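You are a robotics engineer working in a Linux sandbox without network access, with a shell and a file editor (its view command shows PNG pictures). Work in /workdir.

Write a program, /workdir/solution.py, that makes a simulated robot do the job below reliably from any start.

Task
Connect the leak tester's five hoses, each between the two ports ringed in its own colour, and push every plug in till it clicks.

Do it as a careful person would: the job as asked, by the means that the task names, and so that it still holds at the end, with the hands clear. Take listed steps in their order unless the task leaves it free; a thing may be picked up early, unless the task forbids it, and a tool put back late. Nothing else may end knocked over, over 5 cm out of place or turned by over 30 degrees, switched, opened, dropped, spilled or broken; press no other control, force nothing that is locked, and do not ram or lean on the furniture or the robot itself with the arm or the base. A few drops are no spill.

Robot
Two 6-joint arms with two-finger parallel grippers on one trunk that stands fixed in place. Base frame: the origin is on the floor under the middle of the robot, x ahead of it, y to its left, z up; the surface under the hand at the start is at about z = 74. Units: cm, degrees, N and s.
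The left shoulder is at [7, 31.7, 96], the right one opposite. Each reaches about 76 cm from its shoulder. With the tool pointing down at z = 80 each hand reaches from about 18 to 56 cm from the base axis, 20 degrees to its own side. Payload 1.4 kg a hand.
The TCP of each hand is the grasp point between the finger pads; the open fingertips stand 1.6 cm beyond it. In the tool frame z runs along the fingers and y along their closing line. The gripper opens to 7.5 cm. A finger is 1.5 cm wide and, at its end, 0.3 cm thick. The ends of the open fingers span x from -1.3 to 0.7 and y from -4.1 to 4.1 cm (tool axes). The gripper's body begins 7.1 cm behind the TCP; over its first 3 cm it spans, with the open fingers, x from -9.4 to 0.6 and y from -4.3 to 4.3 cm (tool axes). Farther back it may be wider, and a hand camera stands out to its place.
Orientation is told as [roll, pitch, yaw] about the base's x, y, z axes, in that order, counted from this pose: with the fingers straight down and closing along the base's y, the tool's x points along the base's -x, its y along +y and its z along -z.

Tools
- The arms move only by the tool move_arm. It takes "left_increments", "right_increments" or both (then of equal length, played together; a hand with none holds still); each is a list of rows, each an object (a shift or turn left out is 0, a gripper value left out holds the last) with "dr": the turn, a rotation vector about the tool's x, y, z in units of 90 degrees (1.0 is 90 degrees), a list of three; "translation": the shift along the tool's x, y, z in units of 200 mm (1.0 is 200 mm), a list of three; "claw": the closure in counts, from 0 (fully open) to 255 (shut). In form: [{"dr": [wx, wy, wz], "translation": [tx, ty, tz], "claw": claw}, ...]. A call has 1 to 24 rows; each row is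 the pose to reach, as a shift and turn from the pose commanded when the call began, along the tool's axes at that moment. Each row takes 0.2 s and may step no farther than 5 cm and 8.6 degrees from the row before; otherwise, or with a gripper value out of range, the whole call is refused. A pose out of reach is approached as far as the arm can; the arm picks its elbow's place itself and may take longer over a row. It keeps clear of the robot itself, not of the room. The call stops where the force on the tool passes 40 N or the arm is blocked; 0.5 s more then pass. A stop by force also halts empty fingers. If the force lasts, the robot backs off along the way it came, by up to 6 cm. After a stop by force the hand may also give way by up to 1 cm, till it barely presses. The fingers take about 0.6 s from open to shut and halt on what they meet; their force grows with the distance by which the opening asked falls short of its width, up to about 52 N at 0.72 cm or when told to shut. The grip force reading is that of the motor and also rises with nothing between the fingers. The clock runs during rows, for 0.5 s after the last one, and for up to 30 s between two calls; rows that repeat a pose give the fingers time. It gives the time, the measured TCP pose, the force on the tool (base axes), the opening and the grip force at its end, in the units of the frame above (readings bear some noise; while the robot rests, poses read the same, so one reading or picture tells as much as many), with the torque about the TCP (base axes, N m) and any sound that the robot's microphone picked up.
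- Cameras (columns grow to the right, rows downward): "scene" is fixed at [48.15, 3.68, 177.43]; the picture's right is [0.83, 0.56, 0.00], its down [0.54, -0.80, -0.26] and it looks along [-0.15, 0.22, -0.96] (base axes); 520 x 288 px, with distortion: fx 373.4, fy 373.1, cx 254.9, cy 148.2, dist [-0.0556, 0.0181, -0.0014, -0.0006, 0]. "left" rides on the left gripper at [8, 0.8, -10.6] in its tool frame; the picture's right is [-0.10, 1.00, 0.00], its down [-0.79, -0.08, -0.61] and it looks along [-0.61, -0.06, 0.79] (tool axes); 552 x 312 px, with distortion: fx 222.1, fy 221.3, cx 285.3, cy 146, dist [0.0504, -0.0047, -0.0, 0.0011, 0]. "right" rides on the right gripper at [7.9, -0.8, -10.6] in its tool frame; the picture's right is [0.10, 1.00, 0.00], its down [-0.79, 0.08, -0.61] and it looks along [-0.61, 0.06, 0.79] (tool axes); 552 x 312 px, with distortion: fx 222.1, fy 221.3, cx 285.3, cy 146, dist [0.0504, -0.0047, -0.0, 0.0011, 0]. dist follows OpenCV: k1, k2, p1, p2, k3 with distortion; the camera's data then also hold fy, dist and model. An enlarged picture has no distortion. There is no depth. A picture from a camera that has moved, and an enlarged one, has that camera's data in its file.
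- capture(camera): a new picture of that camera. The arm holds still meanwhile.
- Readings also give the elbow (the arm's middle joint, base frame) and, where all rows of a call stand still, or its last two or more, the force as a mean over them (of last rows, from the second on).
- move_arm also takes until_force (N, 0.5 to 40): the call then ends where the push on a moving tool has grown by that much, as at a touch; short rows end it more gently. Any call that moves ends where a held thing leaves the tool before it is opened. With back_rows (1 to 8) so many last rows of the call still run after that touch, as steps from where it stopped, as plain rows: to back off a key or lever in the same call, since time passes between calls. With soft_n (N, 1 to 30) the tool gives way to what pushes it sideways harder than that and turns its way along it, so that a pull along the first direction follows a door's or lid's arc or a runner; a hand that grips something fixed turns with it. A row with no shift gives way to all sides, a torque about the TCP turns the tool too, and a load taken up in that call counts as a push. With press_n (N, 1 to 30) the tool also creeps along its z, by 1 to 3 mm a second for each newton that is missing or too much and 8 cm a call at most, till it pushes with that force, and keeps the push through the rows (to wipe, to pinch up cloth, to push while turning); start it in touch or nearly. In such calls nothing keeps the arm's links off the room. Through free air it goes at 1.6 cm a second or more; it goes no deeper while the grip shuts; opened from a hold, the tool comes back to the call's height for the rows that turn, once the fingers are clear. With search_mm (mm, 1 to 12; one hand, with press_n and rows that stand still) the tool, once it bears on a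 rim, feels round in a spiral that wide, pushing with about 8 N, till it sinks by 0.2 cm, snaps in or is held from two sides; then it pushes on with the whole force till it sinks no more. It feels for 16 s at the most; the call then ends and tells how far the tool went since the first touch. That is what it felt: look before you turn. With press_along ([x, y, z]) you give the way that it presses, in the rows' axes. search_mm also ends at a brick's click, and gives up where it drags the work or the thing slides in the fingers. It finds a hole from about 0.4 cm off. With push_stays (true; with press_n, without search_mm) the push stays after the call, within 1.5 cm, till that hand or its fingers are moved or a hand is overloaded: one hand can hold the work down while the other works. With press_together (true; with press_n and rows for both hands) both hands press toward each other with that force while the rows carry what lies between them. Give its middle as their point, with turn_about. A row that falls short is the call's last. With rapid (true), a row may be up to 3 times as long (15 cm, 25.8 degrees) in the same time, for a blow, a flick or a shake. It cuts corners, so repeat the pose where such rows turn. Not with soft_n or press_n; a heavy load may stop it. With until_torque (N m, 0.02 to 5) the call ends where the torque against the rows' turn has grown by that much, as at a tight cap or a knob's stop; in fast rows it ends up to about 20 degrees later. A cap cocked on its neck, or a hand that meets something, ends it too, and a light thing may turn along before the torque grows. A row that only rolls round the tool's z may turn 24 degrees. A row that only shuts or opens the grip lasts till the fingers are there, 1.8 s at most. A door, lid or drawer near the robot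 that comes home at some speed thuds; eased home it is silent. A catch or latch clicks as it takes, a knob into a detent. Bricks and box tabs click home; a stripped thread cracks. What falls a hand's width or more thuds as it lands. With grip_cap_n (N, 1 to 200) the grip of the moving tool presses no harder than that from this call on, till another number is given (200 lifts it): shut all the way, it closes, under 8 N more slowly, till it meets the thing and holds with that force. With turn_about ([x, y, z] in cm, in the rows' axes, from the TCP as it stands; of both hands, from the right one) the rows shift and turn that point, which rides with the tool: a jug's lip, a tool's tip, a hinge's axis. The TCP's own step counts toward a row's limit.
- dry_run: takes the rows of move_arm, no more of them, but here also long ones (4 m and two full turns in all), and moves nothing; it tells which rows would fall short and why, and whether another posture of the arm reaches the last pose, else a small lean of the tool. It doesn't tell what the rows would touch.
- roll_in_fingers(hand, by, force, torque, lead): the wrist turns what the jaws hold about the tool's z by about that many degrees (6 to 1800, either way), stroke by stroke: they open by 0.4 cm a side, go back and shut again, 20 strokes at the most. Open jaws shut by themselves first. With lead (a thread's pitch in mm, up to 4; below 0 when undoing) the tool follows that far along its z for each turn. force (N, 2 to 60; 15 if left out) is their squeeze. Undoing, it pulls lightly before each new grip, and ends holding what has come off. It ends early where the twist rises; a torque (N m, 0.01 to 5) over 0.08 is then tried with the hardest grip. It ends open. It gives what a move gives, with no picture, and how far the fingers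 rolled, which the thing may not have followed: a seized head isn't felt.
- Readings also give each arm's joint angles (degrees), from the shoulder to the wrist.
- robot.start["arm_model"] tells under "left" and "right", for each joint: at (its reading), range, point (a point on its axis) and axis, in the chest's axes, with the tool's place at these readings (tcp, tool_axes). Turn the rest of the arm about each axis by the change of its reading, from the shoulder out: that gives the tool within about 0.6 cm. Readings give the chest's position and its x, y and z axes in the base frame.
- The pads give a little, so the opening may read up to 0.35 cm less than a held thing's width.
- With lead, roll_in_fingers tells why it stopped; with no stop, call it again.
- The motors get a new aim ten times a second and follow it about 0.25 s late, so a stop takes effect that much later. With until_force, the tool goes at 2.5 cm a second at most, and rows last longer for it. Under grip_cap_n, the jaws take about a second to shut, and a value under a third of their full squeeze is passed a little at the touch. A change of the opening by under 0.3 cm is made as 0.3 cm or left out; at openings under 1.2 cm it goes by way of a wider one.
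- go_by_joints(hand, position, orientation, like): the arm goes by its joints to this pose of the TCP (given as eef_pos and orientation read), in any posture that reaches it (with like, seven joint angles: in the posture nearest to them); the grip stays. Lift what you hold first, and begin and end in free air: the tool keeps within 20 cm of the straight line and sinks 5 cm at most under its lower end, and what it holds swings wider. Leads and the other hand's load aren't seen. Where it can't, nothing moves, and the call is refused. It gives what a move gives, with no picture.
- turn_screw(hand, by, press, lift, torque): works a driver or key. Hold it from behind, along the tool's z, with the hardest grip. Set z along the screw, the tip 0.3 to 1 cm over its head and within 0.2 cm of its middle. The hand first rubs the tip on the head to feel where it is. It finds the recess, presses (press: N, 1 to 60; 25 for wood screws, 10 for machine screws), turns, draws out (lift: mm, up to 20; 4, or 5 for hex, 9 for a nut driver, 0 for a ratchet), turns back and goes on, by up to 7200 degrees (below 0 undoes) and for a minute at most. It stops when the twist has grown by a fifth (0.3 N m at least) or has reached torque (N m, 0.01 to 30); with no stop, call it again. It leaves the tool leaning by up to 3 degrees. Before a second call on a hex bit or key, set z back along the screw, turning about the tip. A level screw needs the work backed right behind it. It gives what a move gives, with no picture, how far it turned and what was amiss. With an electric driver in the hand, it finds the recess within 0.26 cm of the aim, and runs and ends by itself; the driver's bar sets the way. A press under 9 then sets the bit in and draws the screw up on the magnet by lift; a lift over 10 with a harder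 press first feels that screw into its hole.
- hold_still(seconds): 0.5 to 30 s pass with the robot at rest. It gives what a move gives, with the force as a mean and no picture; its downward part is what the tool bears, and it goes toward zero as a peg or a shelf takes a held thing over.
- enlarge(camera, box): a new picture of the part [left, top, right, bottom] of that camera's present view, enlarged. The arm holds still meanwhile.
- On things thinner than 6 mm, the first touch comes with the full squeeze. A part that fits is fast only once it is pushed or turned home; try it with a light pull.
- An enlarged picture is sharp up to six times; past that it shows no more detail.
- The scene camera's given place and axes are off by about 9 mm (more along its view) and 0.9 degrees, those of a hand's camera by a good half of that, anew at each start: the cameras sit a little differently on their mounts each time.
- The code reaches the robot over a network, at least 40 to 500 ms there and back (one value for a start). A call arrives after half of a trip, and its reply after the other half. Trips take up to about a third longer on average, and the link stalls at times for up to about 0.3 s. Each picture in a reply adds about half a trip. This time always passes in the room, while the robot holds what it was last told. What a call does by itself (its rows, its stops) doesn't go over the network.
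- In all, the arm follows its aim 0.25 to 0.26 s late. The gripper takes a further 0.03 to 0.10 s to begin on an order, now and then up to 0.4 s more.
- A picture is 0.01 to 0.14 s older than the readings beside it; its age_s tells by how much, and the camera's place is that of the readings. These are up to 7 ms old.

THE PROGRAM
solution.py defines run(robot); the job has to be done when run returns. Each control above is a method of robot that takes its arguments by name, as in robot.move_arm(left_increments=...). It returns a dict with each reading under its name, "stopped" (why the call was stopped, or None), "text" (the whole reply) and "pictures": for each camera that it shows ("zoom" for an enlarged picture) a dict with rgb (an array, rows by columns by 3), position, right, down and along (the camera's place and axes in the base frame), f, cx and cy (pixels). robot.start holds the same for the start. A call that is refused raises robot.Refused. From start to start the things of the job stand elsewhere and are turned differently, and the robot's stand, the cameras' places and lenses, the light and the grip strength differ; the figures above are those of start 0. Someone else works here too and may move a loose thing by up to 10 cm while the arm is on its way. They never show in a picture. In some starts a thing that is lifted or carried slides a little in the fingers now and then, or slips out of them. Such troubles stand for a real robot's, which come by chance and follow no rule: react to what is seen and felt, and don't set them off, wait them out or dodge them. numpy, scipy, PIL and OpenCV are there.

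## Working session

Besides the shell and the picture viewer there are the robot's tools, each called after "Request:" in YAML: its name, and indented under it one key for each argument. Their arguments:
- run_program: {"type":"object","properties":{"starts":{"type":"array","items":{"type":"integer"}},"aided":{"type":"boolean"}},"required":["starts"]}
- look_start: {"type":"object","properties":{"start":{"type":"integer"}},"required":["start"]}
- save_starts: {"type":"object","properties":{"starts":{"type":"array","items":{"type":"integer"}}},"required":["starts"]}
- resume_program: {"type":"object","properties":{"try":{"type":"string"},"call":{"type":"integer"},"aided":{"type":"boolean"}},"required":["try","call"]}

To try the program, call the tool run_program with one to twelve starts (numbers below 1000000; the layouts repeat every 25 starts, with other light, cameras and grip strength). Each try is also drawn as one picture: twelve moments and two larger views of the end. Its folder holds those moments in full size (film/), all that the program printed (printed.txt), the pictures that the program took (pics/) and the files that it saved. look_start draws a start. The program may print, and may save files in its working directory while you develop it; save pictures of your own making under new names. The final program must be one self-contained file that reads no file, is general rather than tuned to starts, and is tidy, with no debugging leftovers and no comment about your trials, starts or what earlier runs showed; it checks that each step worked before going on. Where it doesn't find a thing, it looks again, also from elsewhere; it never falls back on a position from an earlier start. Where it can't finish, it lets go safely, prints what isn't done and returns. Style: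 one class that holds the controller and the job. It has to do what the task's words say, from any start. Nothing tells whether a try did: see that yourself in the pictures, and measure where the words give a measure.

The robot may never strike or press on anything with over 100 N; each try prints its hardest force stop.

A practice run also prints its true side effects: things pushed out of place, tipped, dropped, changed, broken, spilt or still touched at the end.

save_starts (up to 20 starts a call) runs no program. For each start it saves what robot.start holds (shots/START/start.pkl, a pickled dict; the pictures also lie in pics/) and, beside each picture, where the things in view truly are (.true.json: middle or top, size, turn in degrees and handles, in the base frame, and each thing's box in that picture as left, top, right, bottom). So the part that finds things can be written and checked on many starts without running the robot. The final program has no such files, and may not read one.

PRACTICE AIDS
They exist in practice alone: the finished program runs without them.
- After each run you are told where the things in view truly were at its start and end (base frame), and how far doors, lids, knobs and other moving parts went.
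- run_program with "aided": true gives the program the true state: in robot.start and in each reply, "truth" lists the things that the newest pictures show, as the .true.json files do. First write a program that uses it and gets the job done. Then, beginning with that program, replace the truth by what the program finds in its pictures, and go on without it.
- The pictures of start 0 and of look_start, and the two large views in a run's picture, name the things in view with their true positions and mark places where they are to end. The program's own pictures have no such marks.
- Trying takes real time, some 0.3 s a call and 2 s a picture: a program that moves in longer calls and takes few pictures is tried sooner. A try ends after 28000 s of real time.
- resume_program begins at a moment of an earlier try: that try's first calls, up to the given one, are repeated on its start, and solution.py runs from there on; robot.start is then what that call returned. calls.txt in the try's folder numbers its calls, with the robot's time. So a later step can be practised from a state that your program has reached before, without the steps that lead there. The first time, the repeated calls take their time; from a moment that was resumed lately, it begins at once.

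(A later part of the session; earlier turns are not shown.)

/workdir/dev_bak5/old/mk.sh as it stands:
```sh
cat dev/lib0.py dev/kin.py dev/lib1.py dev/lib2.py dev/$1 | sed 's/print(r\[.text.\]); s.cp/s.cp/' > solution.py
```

```bash
cd /workdir; ls; ls dev; wc -l dev/*.py solution.py; cat dev/mk.sh; cat dev/x5.py; cat dev/dbg.py
```

```text
__pycache__
dev
dev_bak5
pics
runs
shots
solution.py
start0
tmp
core.py
dbg.py
geo.py
job.py
l.sh
load.py
m.py
mk.sh
old
p.py
parts.py
plug.py
raw.sh
s.py
see.py
v.py
v.sh
x1.py
x2.py
x3.py
x4.py
x5.py
   349 dev/core.py
    43 dev/dbg.py
   128 dev/geo.py
   613 dev/job.py
    19 dev/load.py
    15 dev/m.py
    16 dev/p.py
    62 dev/parts.py
   259 dev/plug.py
    34 dev/s.py
   159 dev/see.py
     8 dev/v.py
    27 dev/x1.py
    51 dev/x2.py
    18 dev/x3.py
    13 dev/x4.py
     8 dev/x5.py
  1621 solution.py
  3443 total
cd /workdir/dev; cat geo.py parts.py see.py $( [ -f plug.py ] && echo plug.py ) core.py $( [ -f job.py ] && echo job.py ) dbg.py $1 > ../solution.py; python3 -m py_compile ../solution.py
LIMIT, TROUBLES = 10, 10
def run(robot):
    global SIDE
    j = begin(robot)
    SIDE = j.scene['along'][2] > -.75
    try:
        j.work()
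    except Exception: say(traceback.format_exc())


import pickle, traceback, os, time
T0e = os.times().elapsed
np.set_printoptions(precision=2, suppress=True, linewidth=200)
LOG = open('log.txt', 'w')
SIDE = False
def say(*a): print(*a, file=LOG, flush=True)
class Counted:
    def __init__(s, robot, n=0): s.robot, s.n, s.start, s.Refused = robot, n, robot.start, robot.Refused
    def __getattr__(s, name):
        f = getattr(s.robot, name)
        def call(**k):
            s.n += 1
            return f(**k)
        return call
def _trace(self, tag):
    r = self.reply; heard = [l for l in r['text'].split('\n') if not l.startswith(('left', 'right', 'chest', 'clock', 'truth', 'stopped', 'stops so'))]
    pad = self.p + self.R @ PAD
    say('  .', self.robot.n, 't', r['clock'], 'w', round(os.times().elapsed - T0e), 'pad', self.tester_local(pad) if self.tester else pad, 'lag', (self.read_pose(r)[0] - self.command[0]).round(1), 'F', r[self.side + '_ft_force'], 'op', self.opening, 'q', self.q.round(0), r['stopped'] or '', *heard)
def _seen(self, r):
    self.truth = r.get('truth', [])
    say('  . pic', self.robot.n)
def _keep(self, tag, view, **more):
    d = dict(tag=tag, rgb=np.uint8(np.clip(view.rgb, 0, 255)), f=view.f, centre=view.centre, origin=view.origin, axes=view.axes, p=self.p, R=self.R, opening=self.opening,
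             tester=self.tester, table=self.table, seated=set(self.seated), truth=getattr(self, 'truth', []), n=self.robot.n, **more)
    pickle.dump(d, open('data.pkl', 'ab'))
def _side(self, P, w=45):
    if not SIDE: return
    c = self.scene; u, v = (lambda l: np.array([c['cx'], c['cy']]) + c['f'] * l[:2] / l[2])(np.array([c['right'], c['down'], c['along']]) @ (P - c['position']))
    u, v = np.clip(u, w, 520 - w), np.clip(v, w * .56, 288 - w * .56)
    self.robot.enlarge(camera='scene', box=[int(u - w), int(v - w * .56), int(u + w), int(v + w * .56)]); say('  . side', self.robot.n)
def _mark(self):
    say('== mark', self.robot.n, sorted(self.seated))
    pickle.dump({k: v for k, v in self.__dict__.items() if k != 'robot'}, open('state_%d.pkl' % self.robot.n, 'wb'))
HoseJob.trace, HoseJob.seen, HoseJob.keep, HoseJob.side_view, HoseJob.mark = _trace, _seen, _keep, _side, _mark
def begin(robot, resume=None):
    j = HoseJob(Counted(robot))
    if resume:
        j.__dict__.update(pickle.load(open('/workdir/runs/%s/state_%d.pkl' % resume, 'rb'))); j.robot.n = resume[1]
    else:
        j.scene = {k: np.array(v) for k, v in robot.start['pictures']['scene'].items() if k in ('cx', 'cy', 'f', 'right', 'down', 'along', 'position')}
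    return j
```

```bash
cd /workdir; cat dev/core.py
```

```text
class HoseJob:
    """Drives one arm, sees through its camera and does the job."""

    def __init__(self, robot):
        self.robot = robot
        self.reply = robot.start
        self.side = None
        self.tester = None
        self.ports = {}
        self.table = NOMINAL_TABLE
        self.gains = np.ones(3, np.float32)
        self.seated = set()
        self.heard = set()
        self.held, self.trust = None, 0
        self.loose = []
        self.tried = []
        self.setbacks = 0
        self.expected = None

    # ------------------------------------------------------------- the arm

    def use_arm(self, side):
        self.side = side
        self.arm = make_arm(self.robot.start['arm_model'][side], np.array(self.robot.start['chest position']))
        self.offsets, self.mount = np.zeros(6), np.zeros(6)
        self.sag, self.travel_sense = np.zeros(6), np.zeros(6)
        self.claw = 0
        picture = self.robot.start['pictures'][side]
        self.lens = self.in_tool_axes(picture, self.robot.start)
        self.take_reply(self.reply)
        self.reset_command()

    def read_pose(self, reply):
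        angles = reply[self.side + '_orientation']
        return np.array(reply[self.side + '_eef_pos']), Rotation.from_euler('xyz', angles, degrees=True).as_matrix() @ TOOL_DOWN

    def take_reply(self, reply):
        """Keeps a reply's readings: q as read, p and R as they truly are."""
        self.reply = reply
        self.q = inverse(self.arm, *self.read_pose(reply))
        self.p, self.R = forward(self.arm, self.q + self.offsets)[:2]
        self.opening = reply[self.side + '_opening']
        self.heard.update(word for line in reply.get('text', '').splitlines() if line.startswith('heard')
                          for word in ('snap', 'pop') if word in line)

    def reset_command(self):
        """Makes the commanded pose known again: the arm is sent to where it is."""
        self.command = self.read_pose(self.reply)
        self.sag = np.zeros(6)
        try:
            self.take_reply(self.robot.go_by_joints(
                hand=self.side, position=list(self.reply[self.side + '_eef_pos']),
                orientation=list(self.reply[self.side + '_orientation']), like=list(self.reply[self.side + '_joint angles'])))
        except self.robot.Refused as error:  #dbg
            say('reset refused', error)  #dbg
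        except self.robot.Refused:
            pass

    def joints_for(self, p, R):
        return inverse(self.arm, p, R) - self.offsets

    def path(self, start, goal):
        """Joint readings at short steps to a goal: on a straight line where the joints allow it."""
        first, last = forward(self.arm, start)[0], forward(self.arm, goal)[0]
        shares = np.linspace(0, 1, int(max(norm(last - first) / 2, np.abs(goal - start).max() / 5)) + 2)[1:]
        by_joints = [start + (goal - start) * share for share in shares]
        straight = [inverse(self.arm, first + (last - first) * share, forward(self.arm, q)[1]) for share, q in zip(shares, by_joints)]
        least = min(joint_margin(self.arm, start), joint_margin(self.arm, goal), 3) - .5
        return straight if all(joint_margin(self.arm, q) > least for q in straight) else by_joints

    def drive(self, *goals, step=4., **options):
        """Commands joint readings one after the other and eases to a halt; a stop is an error."""
        path = [inverse(self.arm, *self.command)]
        for goal in goals:
            path += self.path(path[-1], np.clip(goal, *(self.arm.limits + [.5, -.5]).T))
        poses = [forward(self.arm, q)[:2] for q in path]
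        spans = [max(norm(b[0] - a[0]) / step, norm(to_vector(a[1].T @ b[1])) / min(7.5, 2 + 2 * step), np.abs(q - before).max() / 8, 1e-6)
                 for a, b, before, q in zip(poses, poses[1:], path, path[1:])]
        along = np.r_[0, np.cumsum(spans)]
        to_go = np.cumsum(np.r_[0, .2, .45, .7, np.ones(int(along[-1]))])
        stations = along[-1] - to_go[to_go < along[-1]][::-1]
        poses = [forward(self.arm, q)[:2] for q in np.transpose([np.interp(stations, along, joint) for joint in np.transpose(path)])]
        while poses:
            batch, poses = poses[:24], poses[24:]
            p, R = self.command
            rows = [dict(dr=list(to_vector(R.T @ b) / 90), translation=list(R.T @ (a - p) / 20), claw=self.claw) for a, b in batch]
            self.command = batch[-1]
            self.move(rows, **options)

    def move(self, rows, **options):
        self.take_reply(self.robot.move_arm(**{self.side + '_increments': rows}, **options))
        self.trace('move')  #dbg
        reason = self.reply['stopped']
        if reason:
            self.reset_command()
            raise RuntimeError(f'the arm stopped: {reason}')

    def pause(self, seconds=.5):
        self.take_reply(self.robot.hold_still(seconds=seconds))

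    def give_way(self, q, force, point):
        """How far the soft joints give when the tool presses with a force at a point."""
        _, _, axes, points = forward(self.arm, q + self.offsets)
        return np.degrees(np.cross(axes, (point - points) / 100) @ force / JOINT_STIFFNESS)

    def go(self, p, R, via=(), step=4., push=None, **options):
        """One move to a true pose, with the joints' friction, sag and give allowed for.

        push is a force to press with and its point.
        """
        if norm(p - self.p) > 6:
            self.sag = np.zeros(6)
        goal = self.joints_for(p, R)
        stops = [self.joints_for(*pose) for pose in via]
        error = goal - (stops[-1] if stops else self.q)
        self.travel_sense = np.where(np.abs(error) > .12, np.sign(error), .8 * self.travel_sense)
        lead = self.sag + (0 if push is None else self.give_way(goal, *push))
        self.drive(*[q + lead for q in stops], goal + lead + self.travel_sense * JOINT_FRICTION, step=step, **options)
        say('  . err', self.robot.n, push is not None, *np.r_[goal - self.q, self.travel_sense, self.sag, self.q].round(2))  #dbg
        return goal - self.q

    def settle(self, p, R, tolerance=.15, tries=5, point=PAD, via=(), step=4.):
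        """Moves through free air until a point of the tool is where it should be; gives up if it is held back."""
        def miss():
            return self.p + self.R @ point - p - R @ point

        before = np.zeros(3)
        for _ in range(tries):
            error = self.go(p, R, via, step)
            via = ()
            if norm(miss()) > 1.5:
                self.pause()
                error = self.joints_for(p, R) - self.q
            if norm(miss()) < tolerance:
                return True
            if norm(miss()) > 2.5:
                self.reset_command()
            elif norm(miss()) > .4 and norm(miss() - before) < .15 * norm(before):
                say('held back', miss())  #dbg
                break
            else:
                self.sag = self.sag + .55 * error * min(.8 / norm(miss()), 1) * (np.abs(error) > .12)
            before = miss()
        if norm(miss()) > .5:
            self.sag = np.zeros(6)
        return False

    def set_grip(self, opening, force=200):
        self.claw = claw_for(opening)
        self.move([dict(claw=self.claw)], grip_cap_n=force)

    # ------------------------------------------------------------ the room

    def on_tester(self, local):
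        origin, yaw = self.tester
        return origin + np.asarray(local, float) @ turn(UP, yaw).T

    def tester_local(self, points):
        origin, yaw = self.tester
        return (points - origin) @ turn(UP, yaw)

    def port(self, key):
        return self.on_tester(PORTS[key])

    def open_ports(self, colour):
        return [self.ports[row, colour] for row in (BLOCKS, MANIFOLD) if self.ports[row, colour] not in self.seated]

    def begun(self):
        """Colours of the hoses that have one end seated."""
        return [colour for colour in COLOURS if self.seated and len(self.open_ports(colour)) == 1]

    def lane(self, colour):
        return PORTS[self.ports[BLOCKS, colour]][1]

    def clearance(self, points, margin=.3, hoses=False):
        """Height of each point over the table, the shelf, the tester, its seated plugs and, if asked, their arches."""
        floor = np.maximum(self.table, tops(SHELF_BOX, points, 1.5))
        if self.tester:
            boxes = [(x - .7, x + .7, y - .7, y + .7, z + 4) for x, y, z in (PORTS[key] for key in self.seated)]
            if hoses and self.seated:
                lanes = [PORTS[key][1] for key in self.seated]
                boxes.append((-1, 8.5, min(lanes), max(lanes), ARCH_TOP))
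                boxes += [(7.5, 26, self.lane(colour) - 2, self.lane(colour) + 2, ARCH_TOP) for colour in self.begun()]
            floor = np.maximum(floor, self.tester[0][2] + tops(np.array(list(TESTER_BOXES) + boxes), self.tester_local(points), margin))
        return points[:, 2] - floor

    def reachable(self, p, R, margin=3.):
        """Whether the joints allow a pose, with the camera clear of the arm's own base."""
        return (joint_margin(self.arm, self.joints_for(p, R)) > margin
                and norm((p + R @ self.lens.origin - self.arm.points[0])[:2]) > BASE_ROOM)

    def outward(self, p):
        """Heading from the arm's base to a point."""
        return bearing(p - self.arm.points[0])

    def raised(self, p, R, height):
        """The nearest pose within reach that has the pads at a height or above."""
        pad = p + R @ PAD
        away = level(self.outward(pad))
        for drop, back, lean in sorted(product((0, 3, 6, 10), (0, 3, 6, 10, 15), (0, 10, 20, 30)), key=lambda c: c[0] * 3 + c[1] + c[2] / 4):
            axes = turn(cross(away, UP), lean) @ R
            place = pad + UP * max(height - drop - pad[2], 0) - away * back - axes @ PAD
            if self.reachable(place, axes):
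                return place, axes
        return p, R

    def travel(self, p, R, height=None, step=4., tolerance=2.5):
        """Goes up, across and down to a pose; over standing hoses it goes higher."""
        if height is None:
            height = self.table + 11
            if self.begun() or (self.seated and min(self.tester_local(np.array([self.p, p]))[:, 0]) < 18):
                height = self.table + 23
        via = [self.raised(self.p, self.R, height), self.raised(p, R, height)]
        return self.settle(p, R, tolerance, 4, via=via, step=step)

    # ---------------------------------------------------------- the camera

    def in_tool_axes(self, picture, reply):
        p, R = self.read_pose(reply)
        return SimpleNamespace(rgb=picture['rgb'].astype(np.float32), f=picture['f'], centre=np.array([picture['cx'], picture['cy']]),
                               origin=R.T @ (picture['position'] - p),
                               axes=R.T @ orthonormal([picture['right'], picture['down'], picture['along']]))

    def placed(self, shot, p, R, mount=None):
        """The view of a picture that was taken with the tool at a true pose."""
        mount = self.mount if mount is None else mount
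        return SimpleNamespace(rgb=shot.rgb, f=shot.f, centre=shot.centre, shot=shot,
                               origin=p + R @ (shot.origin + mount[:3]), axes=R @ from_vector(mount[3:]) @ shot.axes)

    def look(self, target=None, width=None):
        """A picture without distortion, taken at rest: all of the view, or so many cm of it around a point."""
        size = np.array(self.lens.rgb.shape[1::-1])
        half, middle = size / 2, size / 2
        if target is not None:
            view = self.placed(self.lens, self.p, self.R)
            depth = (target - view.origin) @ view.axes[:, 2]
            half = half * np.clip(view.f * width / depth / size[0], 1 / 6, 1)
            middle = np.clip(project(view, target), half, size - half)
        box = [int(round(v)) for v in np.r_[middle - half, middle + half]]
        for _ in range(4):
            picture = self.robot.enlarge(camera=self.side, box=box)
            self.seen(picture)  #dbg
            shot = self.in_tool_axes(picture['pictures']['zoom'], self.reply)
            if norm(shot.origin - self.lens.origin) < .4 and norm(to_vector(shot.axes @ self.lens.axes.T)) < .3:
                break
            say('  . drift', shot.origin - self.lens.origin, to_vector(shot.axes @ self.lens.axes.T))  #dbg
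            self.pause()
        shot.origin, shot.axes, shot.rgb = self.lens.origin, self.lens.axes, shot.rgb * self.gains
        return self.placed(shot, self.p, self.R)

    def balance(self, view):
        """Sets the white balance by a view that shows mostly the table."""
        white = np.median(view.rgb.reshape(-1, 3), 0) / self.gains * WHITE_OVER_TABLE
        gains = np.float32(white.min() / white)
        view.rgb, self.gains = view.rgb * gains / self.gains, gains

    def viewpoint(self, target, wishes, room=3.):
        """The first wished pose (heading, tilt, roll, distance) that can show a point above the fingers."""
        for heading, tilt, roll, distance in wishes:
            R = attitude(heading, tilt, roll)
            p = target - R @ (self.lens.origin + distance * SIGHT)
            points = p + hand_points(self.opening) @ R.T
            if self.reachable(p, R) and self.clearance(points, 2, True).min() > room:
                return p, R
        return None

    # ---------------------------------------------------------- the tester

    def rest_pose(self, swung=50):
        """High up, to the arm's own side."""
        heading = swung * np.sign(self.arm.points[0][1])
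        R = attitude(heading + 180, -10)
        return np.r_[self.arm.points[0][:2] + 24 * level(heading)[:2], self.table + 30], R

    def search_tester(self, swung):
        """Looks for the tester with this arm's camera, and turns towards any rings on its side."""
        base = self.arm.points[0]
        heading = swung * np.sign(base[1])
        pose = np.r_[base[:2] + 20 * level(heading)[:2], self.table + 23], attitude(heading + 180, 10)
        for shift, tilts in ((0, (10, 20, 30)), (-3, (20, 30, 10)), (2, (0, 10, 20)), (0, ())):
            self.travel(*pose)
            rings = [ring for ring in find_rings(self.look()) if abs(ring[1][2] - self.table - PORT_HEIGHT) < 5]
            found = fit_tester(rings)
            say('search', self.side, swung, len(rings), found and found[:2])  #dbg
            if found:
                self.tester, self.ports = found[:2], found[2]
                return True
            if len(rings) < 2 or np.mean([place[1] for _, place in rings]) / base[1] < .3:
                break
            middle = np.mean([place for _, place in rings], 0) + [shift, 0, 0]
            pose = self.viewpoint(middle, [(180, t, 0, d) for d in (29, 26, 23, 20) for t in tilts], 9) or pose
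        return False

    def find_tester(self):
        """Picks the arm that has the tester in front of it and parks the other."""
        for side in ('left', 'right'):
            self.use_arm(side)
            self.travel(*self.rest_pose(), height=self.table + 28)
        for swung, side in product((0, -25, 25), ('left', 'right')):
            self.use_arm(side)
            if self.search_tester(swung):
                return
            self.travel(*self.rest_pose(), height=self.table + 28)
        raise RuntimeError('the tester was not found')

    def match_rings(self, rings, within):
        """Pairs seen rings with ports, by colour and by the shift that suits most of them."""
        pairs = [(self.ports[row, colour], place) for colour, place in rings for row in (MANIFOLD, BLOCKS)
                 if (row, colour) in self.ports and abs(place[2] - self.tester[0][2]) < 4]
        shifts = [(place - self.on_tester(PORTS[key]))[:2] for key, place in pairs]
        groups = [[pair for pair, other in zip(pairs, shifts) if norm(other - shift) < 2.5] for shift in shifts if norm(shift) < within]
        return max(groups, key=len, default=[])

    def calibrate(self):
        """Finds the joints' offsets, the camera's true seat and the tester's pose from views of the rings."""
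        sightings = []
        wishes = [(180, 15, 0), (180, 35, 0), (150, 20, 22), (110, 20, 0), (110, 0, -20), (150, 5, -20), (180, 0, 0),
                  (210, 5, 20), (250, 0, 20), (250, 20, 0), (210, 20, -22)]
        for heading, tilt, roll in wishes:
            pose = self.viewpoint(self.on_tester([3.75, 0, 0]), [(heading, tilt + more, roll, d) for more in (0, 10, -10) for d in (25, 21)])
            if pose:
                self.settle(*pose, 2.5, 1, via=[self.raised(*pose, self.table + 14)])
                view = self.look()
                pairs = self.match_rings(find_rings(view), 6)
                say('calib', heading, tilt, roll, len(pairs))  #dbg
                if len(pairs) >= 3:
                    sightings.append((self.q, view.shot, [PORTS[key] for key, _ in pairs], project(view, np.array([p for _, p in pairs]))))
        if len(sightings) < 4:
            raise RuntimeError('too few views of the rings to calibrate the arm')
        origin = np.r_[self.tester[0][:2], self.table + PORT_HEIGHT]
        spread = np.array([.01, .6, .6, 2, 2, 2] + [.45, .25, .8] + [.5] * 3 + [9, 9, .3, 9])

        def misses(x):
            values, found = x * spread, [x]
            for q, shot, ports, pixels in sightings:
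                view = self.placed(shot, *forward(self.arm, q + values[:6])[:2], values[6:12])
                places = origin + values[12:15] + np.array(ports) @ turn(UP, self.tester[1] + values[15]).T
                found.append((project(view, places) - pixels).ravel() / (.008 * shot.f))
            return np.concatenate(found)

        fit = least_squares(misses, np.zeros(16), loss='soft_l1', f_scale=2)
        values = fit.x * spread
        self.offsets, self.mount = values[:6], values[6:12]
        self.tester = origin + values[12:15], self.tester[1] + values[15]
        self.table = self.tester[0][2] - PORT_HEIGHT
        self.p, self.R = forward(self.arm, self.q + self.offsets)[:2]
        say('calibrated', values[:12], self.tester, 'rms', np.std(fit.fun[16:]))  #dbg
```

```bash
cd /workdir; sed -n 1,520p dev/job.py
```

```text
    def port_views(self):
        """Views of the ports, one after the other."""
        middle = self.on_tester([3.75, 0, 0])
        for heading, roll in ((180, 0), (150, 15), (210, -15), (110, 0), (250, 0)):
            pose = self.viewpoint(middle, [(heading, t, roll, d) for d in (27, 31, 35, 39) for t in (20, 10, 0, -10)], 2)
            if pose:
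                self.travel(*pose)
                view = self.look(middle, 50)
                self.keep('tester', view)  #dbg
                yield view

    def check_tester(self):
        """Follows the tester if it has moved, and notes the colours of its ports."""
        for view in self.port_views():
            rings = find_rings(view)
            pairs = self.match_rings(rings, 13)
            if len(pairs) >= min(2, len(PORTS) - len(self.seated) - 1):
                self.follow([(key, on_plane(view, project(view, place), self.port(key)[2])) for key, place in pairs], .4)
                self.name_ports(view, rings)
                if len(self.ports) == len(PORTS):
                    return
        if len(self.ports) < len(PORTS):
            raise RuntimeError('the ports are not in sight')

    def name_ports(self, view, rings):
        """Notes the colour of each port that has none yet, from as much of its ring as shows."""
        for key, colour in product(PORTS, COLOURS):
            if key in self.ports.values() or (key[0], colour) in self.ports:
                continue
            pixels = project(view, circle(self.port(key), .75 * RING_RADIUS))
            whole = any(name == colour and norm((place - self.port(key))[:2]) < 2 for name, place in rings)
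            if whole or (colour != 'white' and np.mean(sample(likeness(view, colour), pixels) * in_frame(view, pixels) > .5) > .3):
                self.ports[key[0], colour] = key
        for row in (MANIFOLD, BLOCKS):
            colours = [colour for colour in COLOURS if (row, colour) not in self.ports]
            if len(colours) == 1:
                self.ports[row, colours[0]] = next(key for key in PORTS if key[0] == row and key not in self.ports.values())

    def follow(self, seen, least):
        """Moves the tester's known pose to suit ports seen elsewhere, if they are off by more than the least."""
        if max((norm(place - self.port(key)) for key, place in seen), default=0) < least:
            return
        origin, yaw = self.tester

        def misses(x):
            gaps = [(origin + turn(UP, yaw + x[2]) @ PORTS[key] - place)[:2] + x[:2] for key, place in seen]
            return np.r_[np.ravel(gaps) / .1, x[2] / 3]

        x = least_squares(misses, np.zeros(3)).x
        say('follow', x, len(seen))  #dbg
        self.tester = origin + np.r_[x[:2], 0], yaw + x[2]

    def shortfall(self):
        """How far each end of the manifold has to move out for the hand to pass the robot's shelf."""
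        ports = [self.port((MANIFOLD, k)) for k in range(5)]
        needs = [(SHELF_ROOM - x) * (abs(y) < SHELF_BOX[0, 3] + 4) for x, y, _ in ports]
        return np.array([max(needs[:2]), max(needs[3:])])

    def make_room(self):
        """Slides the tester out by a few cm where the shelf is in the hand's way."""
        if self.shortfall().max() < .4:
            return
        home = self.on_tester(TESTER_MIDDLE)
        self.clear_band(TESTER_BOXES[0, 1] + min(self.shortfall().max(), LONGEST_SLIDE) + 2.6)
        for _ in range(6):
            needs, spare = self.shortfall(), LONGEST_SLIDE - norm(self.on_tester(TESTER_MIDDLE) - home)
            say('room', needs, spare, self.tester)  #dbg
            if needs.max() < .4 or spare < .4:
                return
            self.pull_tester(4 * int(np.argmax(needs)), min(needs.max() + .2, 2 * spare))
            self.check_tester()

    def clear_band(self, edge):
        """Moves the plugs that lie in the tester's way farther out."""
        plugs = self.scan(self.on_tester([32, 0, -4]), COLOURS, True)
        self.loose = [plug[2] for plug in plugs]
        for colour, _, guess, axis in plugs:
            x, y, _ = self.tester_local(guess)
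            plug = x < edge and abs(y + 2) < 23 and self.measure_plug(colour, guess, axis)
            if plug:
                self.fetch(colour, *plug, edge + 2)
                self.loose.append(self.p)
                self.release()

    def pull_tester(self, k, distance):
        """Takes one end of the tester by its block and draws it up and outwards, so that it slides."""
        out = level(self.tester[1])
        R = attitude(self.tester[1] + 180, 28)
        p = self.port((BLOCKS, k)) - 1.2 * UP - R @ PAD
        self.set_grip(5.6)
        self.travel(p - 4 * R[:, 2], R, self.table + 14, tolerance=.3)
        self.settle(p, R, .3, 2, step=1.5)
        self.set_grip(0)
        if self.opening > 3.8:
            start, force, moved = self.p, 18, 0.
            while force < 36 and moved < distance:
                self.go(start + out * min(moved + .6, distance), R, step=3, push=(force * unit(out + UP), p + R @ PAD))
                before, moved = moved, (self.p - start) @ out - .02 * force
                force += 3 if moved < before + .5 else 0
                say('pull', force, self.p - start)  #dbg
                if self.p[2] > start[2] + 1.5:
                    break
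            self.go(start + out * max(moved, 0), R, step=3)
        self.side_view(self.p, 90)  #dbg
        self.set_grip(5.6)
        self.go(self.p - 5 * R[:, 2], R, step=2.5)

    # -------------------------------------------------------- finding a plug

    def scan(self, target, colours, bare=False):
        """Colour, score, sleeve middle and tip direction of the loose plugs around a place on the table."""
        pose = self.viewpoint(target, [(self.outward(target) + 180, t, 0, d) for t in (-5, -15, -25, -35) for d in (38, 44, 50)])
        if not pose:
            return []
        self.travel(*pose)
        view = self.look(target, 54)
        if bare:
            self.balance(view)
        self.keep('survey', view)  #dbg
        return [(colour, score, middle, axis) for colour in colours
                for score, middle, axis in spot_plugs(view, colour, self.table, (0, 20, 40) if colour in self.begun() else (0,))
                if self.in_work_area(middle) and in_frame(view, project(view, middle + np.outer((-4, 3), axis))).all()]

    def survey(self, colours):
        """Looks over the table until it shows a plug that can be taken; gives the handiest one seen."""
        found, self.loose = [], []
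        for k, (x, y) in enumerate(((32, 0), (32, 26), (32, -26), (12, 30), (12, -30), (45, 12), (45, -12))):
            for colour, score, middle, axis in self.scan(self.on_tester([x, y, -4]), colours, k == 0):
                self.loose.append(middle)
                grasp = self.plan_grasp(middle, axis)
                cost = norm((middle - self.arm.points[0])[:2]) / 10 + (grasp.cost if grasp else 20) + 8 * max(1.15 - score, 0)
                cost += 4 * sum(norm(middle - place) < 3 for place in self.tried)
                found.append((cost, colour, middle, axis))
                say('spotted', colour, round(score, 2), self.tester_local(middle), axis, round(cost, 1))  #dbg
            if found and (min(plug[0] for plug in found) < 15 or k >= 2):
                return min(found, key=lambda plug: plug[0])[1:]
        raise RuntimeError(f'no loose plug in sight: {", ".join(colours)}')

    def in_work_area(self, place):
        x, y, _ = self.tester_local(place)
        on_tester = tops(TESTER_BOXES, np.array([[x, y]]), -2)[0] > -PORT_HEIGHT
        return -5 < x < 52 and abs(y) < 43 and not on_tester

    def is_free(self, place):
        """Whether a place lies outside the tester."""
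        local = self.tester_local(place)
        return local[2] > tops(TESTER_BOXES, local[None], 0)[0]

    def side_pose(self, target, axis, side):
        """A pose that shows a plug broadside, from the left, the right or (side 0) between."""
        heading = self.outward(target) + 180
        options = []
        for swung, tilt, roll in product((0, 35, -35, 70, -70, 100, -100), range(-40, 11, 10), (0, 12, -12, 24, -24, 36, -36)):
            sight = attitude(heading + swung, tilt, roll) @ SIGHT
            aside = sight @ level(heading + 90)
            faults = (.38 - side * aside if side else abs(aside) - .15, abs(sight @ axis) - .55, sight[2] + .6)
            cost = abs(swung) / 12 + abs(roll) / 12 + abs(tilt - 10) / 10 + 60 * np.maximum(faults, 0).sum()
            options += [(cost + distance * .7, (heading + swung, tilt, roll, distance)) for distance in (22, 26, 31, 37)]
        return self.viewpoint(target, [wish for _, wish in sorted(options)], 4)

    def measure_plug(self, colour, guess, axis):
        """Sleeve middle and tip direction of a plug near a guess, from views from its two sides."""
        views = []
        for side in (1, -1, 0):
            pose = self.side_pose(guess, axis, side)
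            if not pose:
                continue
            if views and not self.begun():
                self.settle(*pose, 2.5, 2)
            else:
                self.travel(*pose)
            views.append(self.look(guess, 28))
            self.keep('close', views[-1], colour=colour, guess=guess)  #dbg
            plug = match_plug(views, colour, guess, self.table, self.is_free)
            if plug:
                say('measured', colour, self.tester_local(plug[0]), plug[1])  #dbg
                return plug
        return None

    # --------------------------------------------------------- taking a plug

    def plan_grasp(self, middle, axis, rough=False, senses=(1, -1)):
        """The best way to take a plug by its sleeve, with its tip towards the camera (sense 1) or away from it.

        A rough grasp serves only to move it. Where the hose rises towards the camera, the hand is set askew.
        """
        options = []
        for sense, tilt, roll in product(senses, range(-35, 26, 5), range(-55, 56, 5) if rough else range(-25, 26, 5)):
            R = turn(axis, roll) @ attitude(bearing(sense * axis), tilt)
            angle = lean(axis @ R)
            skew = -20 * np.sign(self.lens.origin[1]) * (-47 < angle < 0)
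            if rough:
                cost = abs(roll) / 5 + abs(tilt) / 10
            elif -68 < angle < 81:
                cost = abs(roll) / 4 + (max(angle - 65, 0) / 4 if sense > 0 else 1 + abs(angle + 52) / 8 + abs(skew) / 10)
            else:
                continue
            options.append(SimpleNamespace(cost=cost, R=turn(UP, skew) @ R, sense=sense, opening=GRASP_OPENING + abs(skew) / 40))
        for grasp in sorted(options, key=lambda option: option.cost):
            R = grasp.R
            p = middle - axis * (GRIP_PLACE - SLEEVE_MIDDLE - .35 * (axis[2] < -.3)) - R @ PAD
            grasp.lift = max(self.table - (p + hand_points(2 * SLEEVE_RADIUS) @ R.T)[:, 2].min(), 0)
            grasp.p = p + UP * grasp.lift
            if grasp.lift > (.6 if rough else .27) or not self.reachable(grasp.p, R, 5) or not self.reachable(p - 4 * R[:, 2], R, 0):
                continue
            points = grasp.p + hand_points(grasp.opening) @ R.T
            if (self.clearance(points, .5) > np.minimum(points[:, 2] - self.table, .4) - .01).all():
                return grasp
        return None

    def pick(self, colour, middle, axis, grasp):
        """Takes a plug, after one more look at it from just above."""
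        p, R = grasp.p, grasp.R
        self.tried.append(middle)
        if self.begun():
            self.expected = colour, middle, axis
        self.claw = claw_for(grasp.opening)
        self.travel(p - 4 * R[:, 2], R, tolerance=.8)
        view = self.look(middle, 14)
        self.keep('hover', view, colour=colour, middle=middle, axis=axis)  #dbg
        shifts = np.array([(x, y, 0) for x in np.arange(-1.2, 1.3, .15) for y in np.arange(-1.2, 1.3, .15)])
        scores = score_plugs(view, likeness(view, colour), middle + shifts, np.tile(axis, (len(shifts), 1)))
        shift = shifts[np.argmax(scores)]
        say('hover', scores.max().round(2), shift, 'cost', grasp.cost, 'lift', grasp.lift)  #dbg
        if scores.max() < .6 or np.abs(shift).max() > 1.1:
            raise RuntimeError(f'the {colour} plug has moved')
        if axis[2] > -.3:
            shift = (refine_plug([view], colour, middle + shift, axis, self.table)[0] - middle) * [1, 1, 0]
        else:
            shift = R[:, 1] * (shift @ R[:, 1])
        p = p + shift
        self.settle(p - 1.5 * R[:, 2], R, .25, 3, step=2)
        if grasp.lift > 0:
            self.go(p - .4 * UP, R, step=1)
        else:
            self.settle(p, R, .25, 3, step=1)
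        say('grasp at', (self.p - p) @ R, 'dz', (self.p - p)[2], 'shift', shift)  #dbg
        if (self.p - p) @ R[:, 2] < -.65:
            raise RuntimeError(f'something keeps the hand off the {colour} plug')
        if axis[2] < -.3: self.side_view(middle, 30)  #dbg
        self.close_on(colour, axis, (middle + shift + axis * SLEEVE_MIDDLE - self.p - self.R @ PAD) @ axis)

    def close_on(self, colour, axis, length):
        """Shuts the fingers on a sleeve; on a plug that its hose would shove away, briskly."""
        self.set_grip(0, 200 if axis[2] < -.3 else 10)
        self.side_view(self.p, 30)  #dbg
        if not SLEEVE_GRIP[0] < self.opening < SLEEVE_GRIP[1]:
            raise RuntimeError(f'the {colour} plug was missed')
        self.assume(lean(axis @ self.R), length)
        say('picked', self.opening, self.held[0], round(lean(self.held[1])))  #dbg

    def better_place(self, colour, middle, axis, sense, edge):
        """A free place near a plug, beyond an edge in front of the tester, and a good grasp for it there."""
        others = [place for place in self.loose if norm(place - middle) > 3]
        options = []
        for x, y, heading in product((edge, edge + 2), range(-30, 31, 3), (-110, -90, -70, 0, 70, 90, 110)):
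            place, way = self.on_tester([x, y, SLEEVE_RADIUS - PORT_HEIGHT]), level(self.tester[1] + heading)
            crowding = sum(max(7 - norm(place - other), 0) for other in others)
            taut = max(abs(y - self.lane(colour)) - 10, 0) * (colour in self.begun())
            effort = norm(place - middle) / 4 + abs(swing(UP, axis, way)) / 15 + max(-(place - middle) @ way, 0) / 3 + crowding + taut
            options.append((effort + max(norm((place - self.arm.points[0])[:2]) - 50, 0), place, way))
        trials = [(effort, place, way, self.plan_grasp(place, way, senses=[sense]))
                  for effort, place, way in sorted(options, key=lambda option: option[0])[:24]]
        trials = [trial for trial in trials if trial[3]]
        if not trials:
            raise RuntimeError(f'there is no better place for the {colour} plug')
        return min(trials, key=lambda trial: trial[0] + trial[3].cost)[1:]

    def fetch(self, colour, middle, axis, edge=26.):
        """Takes a plug as best it can, brings it to a better place and there presses it home into a light grip."""
        rough = self.plan_grasp(middle, axis, True)
        if not rough:
            self.tried += [middle] * 2
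            raise RuntimeError(f'the {colour} plug is out of reach')
        place, way, grasp = self.better_place(colour, middle, axis, rough.sense, edge)
        say('fetch', colour, self.tester_local(middle), '->', self.tester_local(place), way, 'cost', rough.cost, grasp.cost)  #dbg
        self.pick(colour, middle, axis, rough)
        self.set_grip(0)
        via = [(self.p - 2 * self.R[:, 2] + UP, self.R), self.raised(grasp.p, grasp.R, self.table + 4)]
        self.settle(grasp.p + 1.6 * UP, grasp.R, .4, 2, via=via, step=2.5)
        self.check_hold()
        self.set_grip(0, 2)
        self.go(grasp.p, grasp.R, step=1, push=(-6 * UP, place))
        say('regrip', self.p - grasp.p)  #dbg
        self.go(self.p, grasp.R)
        self.close_on(colour, way, GRIP_PLACE)

    def check_hold(self):
        if self.opening < SLEEVE_GRIP[0]:
            raise RuntimeError('the plug has left the fingers')

    def release(self, rise=6.):
        self.set_grip(GRASP_OPENING)
        self.held = None
        self.go(*self.raised(self.p, self.R, (self.p + self.R @ PAD)[2] + rise), step=2.5)

    # ------------------------------------------------------ standing a plug up

    def hang_out(self, lane):
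        """Lifts a loose hose until it hangs, and turns it to trail away from the tester."""
        R = attitude(self.tester[1] + 180, -20)
        above = self.raised(self.on_tester([CAP_FACE + 5, lane, 0]), R, self.table + 26)
        self.go(*above, via=[self.raised(self.p, self.R, self.table + 8), self.raised(self.p, self.R, self.table + 24)])
        self.side_view(self.p - UP * 12, 90)  #dbg

    def measure_hold(self, colour):
        """Finds how the plug sits in the fingers, unless it was seen far better before; gives the view."""
        self.check_hold()
        view = self.look(self.p + self.R @ (self.held[0] - .5 * self.held[1]), 18)
        tool = self.placed(view.shot, np.zeros(3), np.eye(3))
        self.keep('held', view, colour=colour, held=self.held, tool=(tool.origin, tool.axes))  #dbg
        merit, tip, axis = fit_held(tool, colour, lean(self.held[1]))
        self.trust = max(self.trust - .15, 0)
        if merit > max(self.trust, 1.3):
            self.held, self.trust = (tip, axis), merit
        return view

    def assume(self, angle, length=None):
        """Takes the plug to sit at a lean, until it is seen."""
        if length is None:
            length = np.clip((self.held[0] - PAD) @ self.held[1], 2, 3.6)
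        axis = turn((0, 1, 0), angle) @ UP
        self.held, self.trust = (PAD + length * axis, axis), 0

    def pivot(self, face, heading, sense):
        """Turns the plug in a light grip: its tip rests on a face while the hand swings up to it, then tilts.

        The face is a cap on the camera's side (sense 1), where the fingertips end the stroke,
        or a chamber's flank on the other side (sense -1).
        """
        tip, axis = self.held
        angle, length, way = lean(axis), (tip - PAD) @ axis, level(heading) * sense
        end, force, tilts = (21, 2.5, range(8, -20, -3)) if sense > 0 else (-4, 1.4, (-17,))
        if sense > 0:
            face = face + UP * max(-.75 - length * cos(radians(end)), -3.15)

        def pose(slant, tilt, shift=0):
            R = attitude(heading, tilt)
            pad = face - way * NIPPLE_RADIUS + length * (UP * cos(radians(slant)) - way * sin(radians(slant)))
            return pad + shift - R @ PAD, R

        last = next((tilt for tilt in tilts if self.reachable(*pose(end, tilt, -way), 2)), tilts[-1])
        first = sense * min(sense * np.clip(sense * 38 - angle, -28, 25), sense * last)
        start = sense * (angle + first)
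        above = pose(start, first, 6 * UP - way)
        self.settle(*pose(start, first, -.9 * way), .4, 2, via=[self.raised(self.p, self.R, face[2] + 8), self.raised(*above, self.table + 11), above], step=3)
        self.side_view(face)  #dbg
        self.set_grip(0, 2)
        for tilt, via in ((first, [pose((start + end) / 2, first)]), (last, [])):
            for _ in range(4):
                self.go(*pose(end, tilt), via=via, step=.8, push=(way * force, face))
                short = (pose(end, tilt)[0] - self.p) @ way
                say('pivot', sense, round(start), round(tilt), round(force, 1), 'short', round(short, 2), 'dz', round(self.p[2] - pose(end, tilt)[0][2], 2))  #dbg
                if short < .4:
                    break
                via, force = [], force + .7
            self.side_view(face)  #dbg
        self.set_grip(0)
        self.assume(sense * end - last)
        self.go(*self.raised(*pose(end, last, -way), face[2] + 10), via=[pose(end, last, .5 * UP - way)], step=3)
        self.check_hold()

    def is_upright(self):
        return self.trust > 0 and UPRIGHT_LEANS[0] < lean(self.held[1]) < UPRIGHT_LEANS[1]

    def stand_up(self, colour, key):
        """Turns the held plug until it is seen to point nearly along the fingers."""
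        yaw, lane = self.tester[1], PORTS[key][1]
        side = np.sign(self.lane(colour) - lane) or (1 if lane < 0 else -1)
        if not self.trust and lean(self.held[1]) > 0:
            self.measure_hold(colour)
        for _ in range(4):
            if self.is_upright():
                return
            if self.tester_local(self.p)[0] < 11:
                self.lift_clear(self.table + 18)
            if lean(self.held[1]) > 15:
                self.pivot(self.on_tester([CAP_FACE, lane, 0]), yaw + 180, 1)
            else:
                self.pivot(self.on_tester([15, lane + side * CHAMBER_RADIUS, CHAMBER_AXIS - .3]), yaw + side * 90, -1)
            self.measure_hold(colour)
            if not self.trust:
                self.assume(-20)
        if not self.is_upright():
            raise RuntimeError(f'the {colour} plug does not stand up in the fingers')

    # -------------------------------------------------------- seating a plug

    def port_heading(self, colour, key, swung=0):
        """A heading that keeps the hand off the robot and the arches, and leaves the held hose its way."""
        wished = 180 if key[0] == BLOCKS else 125 * np.sign(self.lane(colour) - PORTS[key][1])
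        arches = [np.linspace(PORTS[self.ports[BLOCKS, other]], PORTS[self.ports[MANIFOLD, other]], 9) + 11 * UP
                  for other in COLOURS if key[0] == BLOCKS and not self.open_ports(other)]

        def cost(heading):
            p, R = self.upright(heading, self.port(key) - SLEEVE_FRONT * UP)
            room = self.clearance(p + hand_points(GRASP_OPENING) @ R.T).min()
            x, y, _ = ((self.on_tester(np.reshape(arches, (-1, 3))) - p) @ R).T
            return (abs(heading - self.tester[1] - wished - swung) / 20 + np.minimum(1.6 - x, 5.3 - np.abs(y)).max(initial=0)
                    + 10 * max(-room, 0) + 50 * (not (self.reachable(p, R) and self.reachable(p + 6 * UP, R))))

        return min(self.tester[1] + wished + np.arange(-55, 56, 5), key=cost)

    def upright(self, heading, place):
        """The pose that has the held plug upright with its tip at a place."""
        R = attitude(heading, -lean(self.held[1]))
        return place - R @ self.held[0], R

    def hover(self, colour, key, heading):
        """Holds the plug over its port and measures both; gives the port's place."""
        port = self.port(key)
        height = 11 if key[0] == MANIFOLD and self.tester_local(self.p)[0] > 6 else 5
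        if norm((self.p - port)[:2]) > 3:
            via = [self.raised(self.p, self.R, port[2] + height + 3), self.upright(heading, port + UP * height)]
        else:
            via = [(self.p + 2 * UP, self.R)] * int(self.p[2] < port[2] + 5)
        self.settle(*self.upright(heading, port + UP * 4.5), .5, 3, via=via, step=3)
        seen = fit_ring(self.measure_hold(colour), colour, port)
        self.side_view(port + 6 * UP, 70)  #dbg
        say('ring', None if seen is None else seen - port, 'heading', round(wrap(heading - self.tester[1])))  #dbg
        return port if seen is None else seen

    def press_home(self, heading, aim):
        """Sets the tip down at a place and pushes ever harder until it clicks; gives how high the tip came to rest."""
        tip = self.held[0]
        self.heard.discard('snap')
        self.settle(*self.upright(heading, aim + .55 * UP), .1, 6, point=tip, step=1)
        say('aimed', self.p + self.R @ tip - aim)  #dbg
        for depth in (.3, .8):
            self.go(*self.upright(heading, aim - depth * UP), step=.6)
            touch = self.p + self.R @ tip
            say('touch', depth, touch - aim)  #dbg
            if touch[2] > aim[2] - depth + .12:
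                break
        heights = [touch[2]]
        try:
            for force in (7, 14, 21, 27, 33):
                self.go(*self.upright(heading, np.r_[touch[:2], heights[-1]]), step=.8, push=(-force * UP, aim))
                place = self.p + self.R @ tip
                heights.append(place[2])
                say('push', force, place - aim, 'snap' in self.heard, self.reply[self.side + '_ft_force'])  #dbg
                stuck = force > 14 and place[2] > aim[2] - .5 and heights[-2] - place[2] < .12
                if 'snap' in self.heard or stuck or norm((place - touch)[:2]) > .7:
                    break
            self.go(*self.upright(heading, np.r_[touch[:2], heights[-1] + .15]), step=1.5)
        except RuntimeError:
            self.check_hold()
        return heights[:3][-1]

    def seat(self, colour, key):
        """Pushes the held plug into its port.

        The tip's distance from the camera is known least well; the height at which a miss rests puts that right.
        """
        beyond = 0.
        for swung, *shift in ((0, 0, 0), (0, 0, 0), (0, 0, 0), (15, 0, 0), (15, 0, .2), (-15, 0, -.2), (-15, .2, 0), (0, -.2, 0), (0, 0, 0)):
            if not self.is_upright():
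                self.stand_up(colour, key)
                beyond = 0.
            heading = self.port_heading(colour, key, swung)
            port = self.hover(colour, key, heading)
            if not self.is_upright():
                continue
            sight = self.upright(heading, port)[1] @ (self.held[0] - self.lens.origin)
            rest = self.press_home(heading, port + beyond * sight / sight[2] + turn(UP, heading) @ np.r_[shift, 0])
            if 'snap' in self.heard:
                self.seated.add(key)
                self.expected = None
                self.set_grip(GRASP_OPENING)
                self.held = None
                self.lift_clear(self.table + 23)
                self.side_view(port + 6 * UP, 90)  #dbg
                return
            beyond = np.clip(rest - port[2] + .07, -.6, .6) * (rest > port[2] - .85)
        raise RuntimeError(f'the {colour} plug did not click')

    def lift_clear(self, height):
        """Lifts the hand from among the arches; if one hangs on it, the hand backs down and rises elsewhere."""
        p, R = self.p, self.R
        ahead, out = unit(R[:, 0] * [1, 1, 0]), level(self.tester[1])
        low = p + UP * np.clip(self.tester[0][2] + 6 - p[2], -2, 3.5)
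        via = []
        for shift in (0 * out, -4 * ahead, 5 * out, 3 * ahead, 9 * out - 3 * ahead):
            try:
                if via:
                    self.go(low + shift, R, via, step=2)
                self.go(*self.raised(p + shift, R, height), **dict(until_force=6) if len(self.seated) > 2 else {})
                return
            except RuntimeError:
                say('hooked', self.reply[self.side + '_ft_force'])  #dbg
                via = [(low + shift, R)]
        self.go(*self.raised(self.p, R, height), step=2)

    def hang_anew(self, colour):
        """Draws out a hose's one seated plug, lifts the hose from where it lies and seats it afresh."""
        key = next(self.ports[row, colour] for row in (BLOCKS, MANIFOLD) if self.ports[row, colour] in self.seated)
        say('anew', colour, key)  #dbg
        self.seated.discard(key)
        self.assume(10, GRIP_PLACE)
        p, R = self.upright(self.port_heading(colour, key), self.port(key) - SLEEVE_FRONT * UP)
        self.seated.add(key)
        self.held = None
        behind = p - 4 * unit(R[:, 0] * [1, 1, 0])
        self.claw = claw_for(3.4)
        self.travel(behind + .6 * UP, R, tolerance=.4)
        self.settle(p, R, .25, 3, step=1.2)
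        self.close_on(colour, -UP, GRIP_PLACE)
        self.set_grip(0)
        self.heard.discard('pop')
        start = self.p
        for force in (8, 14, 20, 26, 32):
            self.go(start + .5 * UP, R, step=.8, push=(force * UP, p))
            say('unplug', force, self.p - start, self.heard)  #dbg
            if 'pop' in self.heard or self.p[2] > start[2] + 2:
                break
        else:
            self.go(start, R, step=1.5)
            raise RuntimeError(f'the {colour} plug does not come out')
        self.heard.discard('pop')
```

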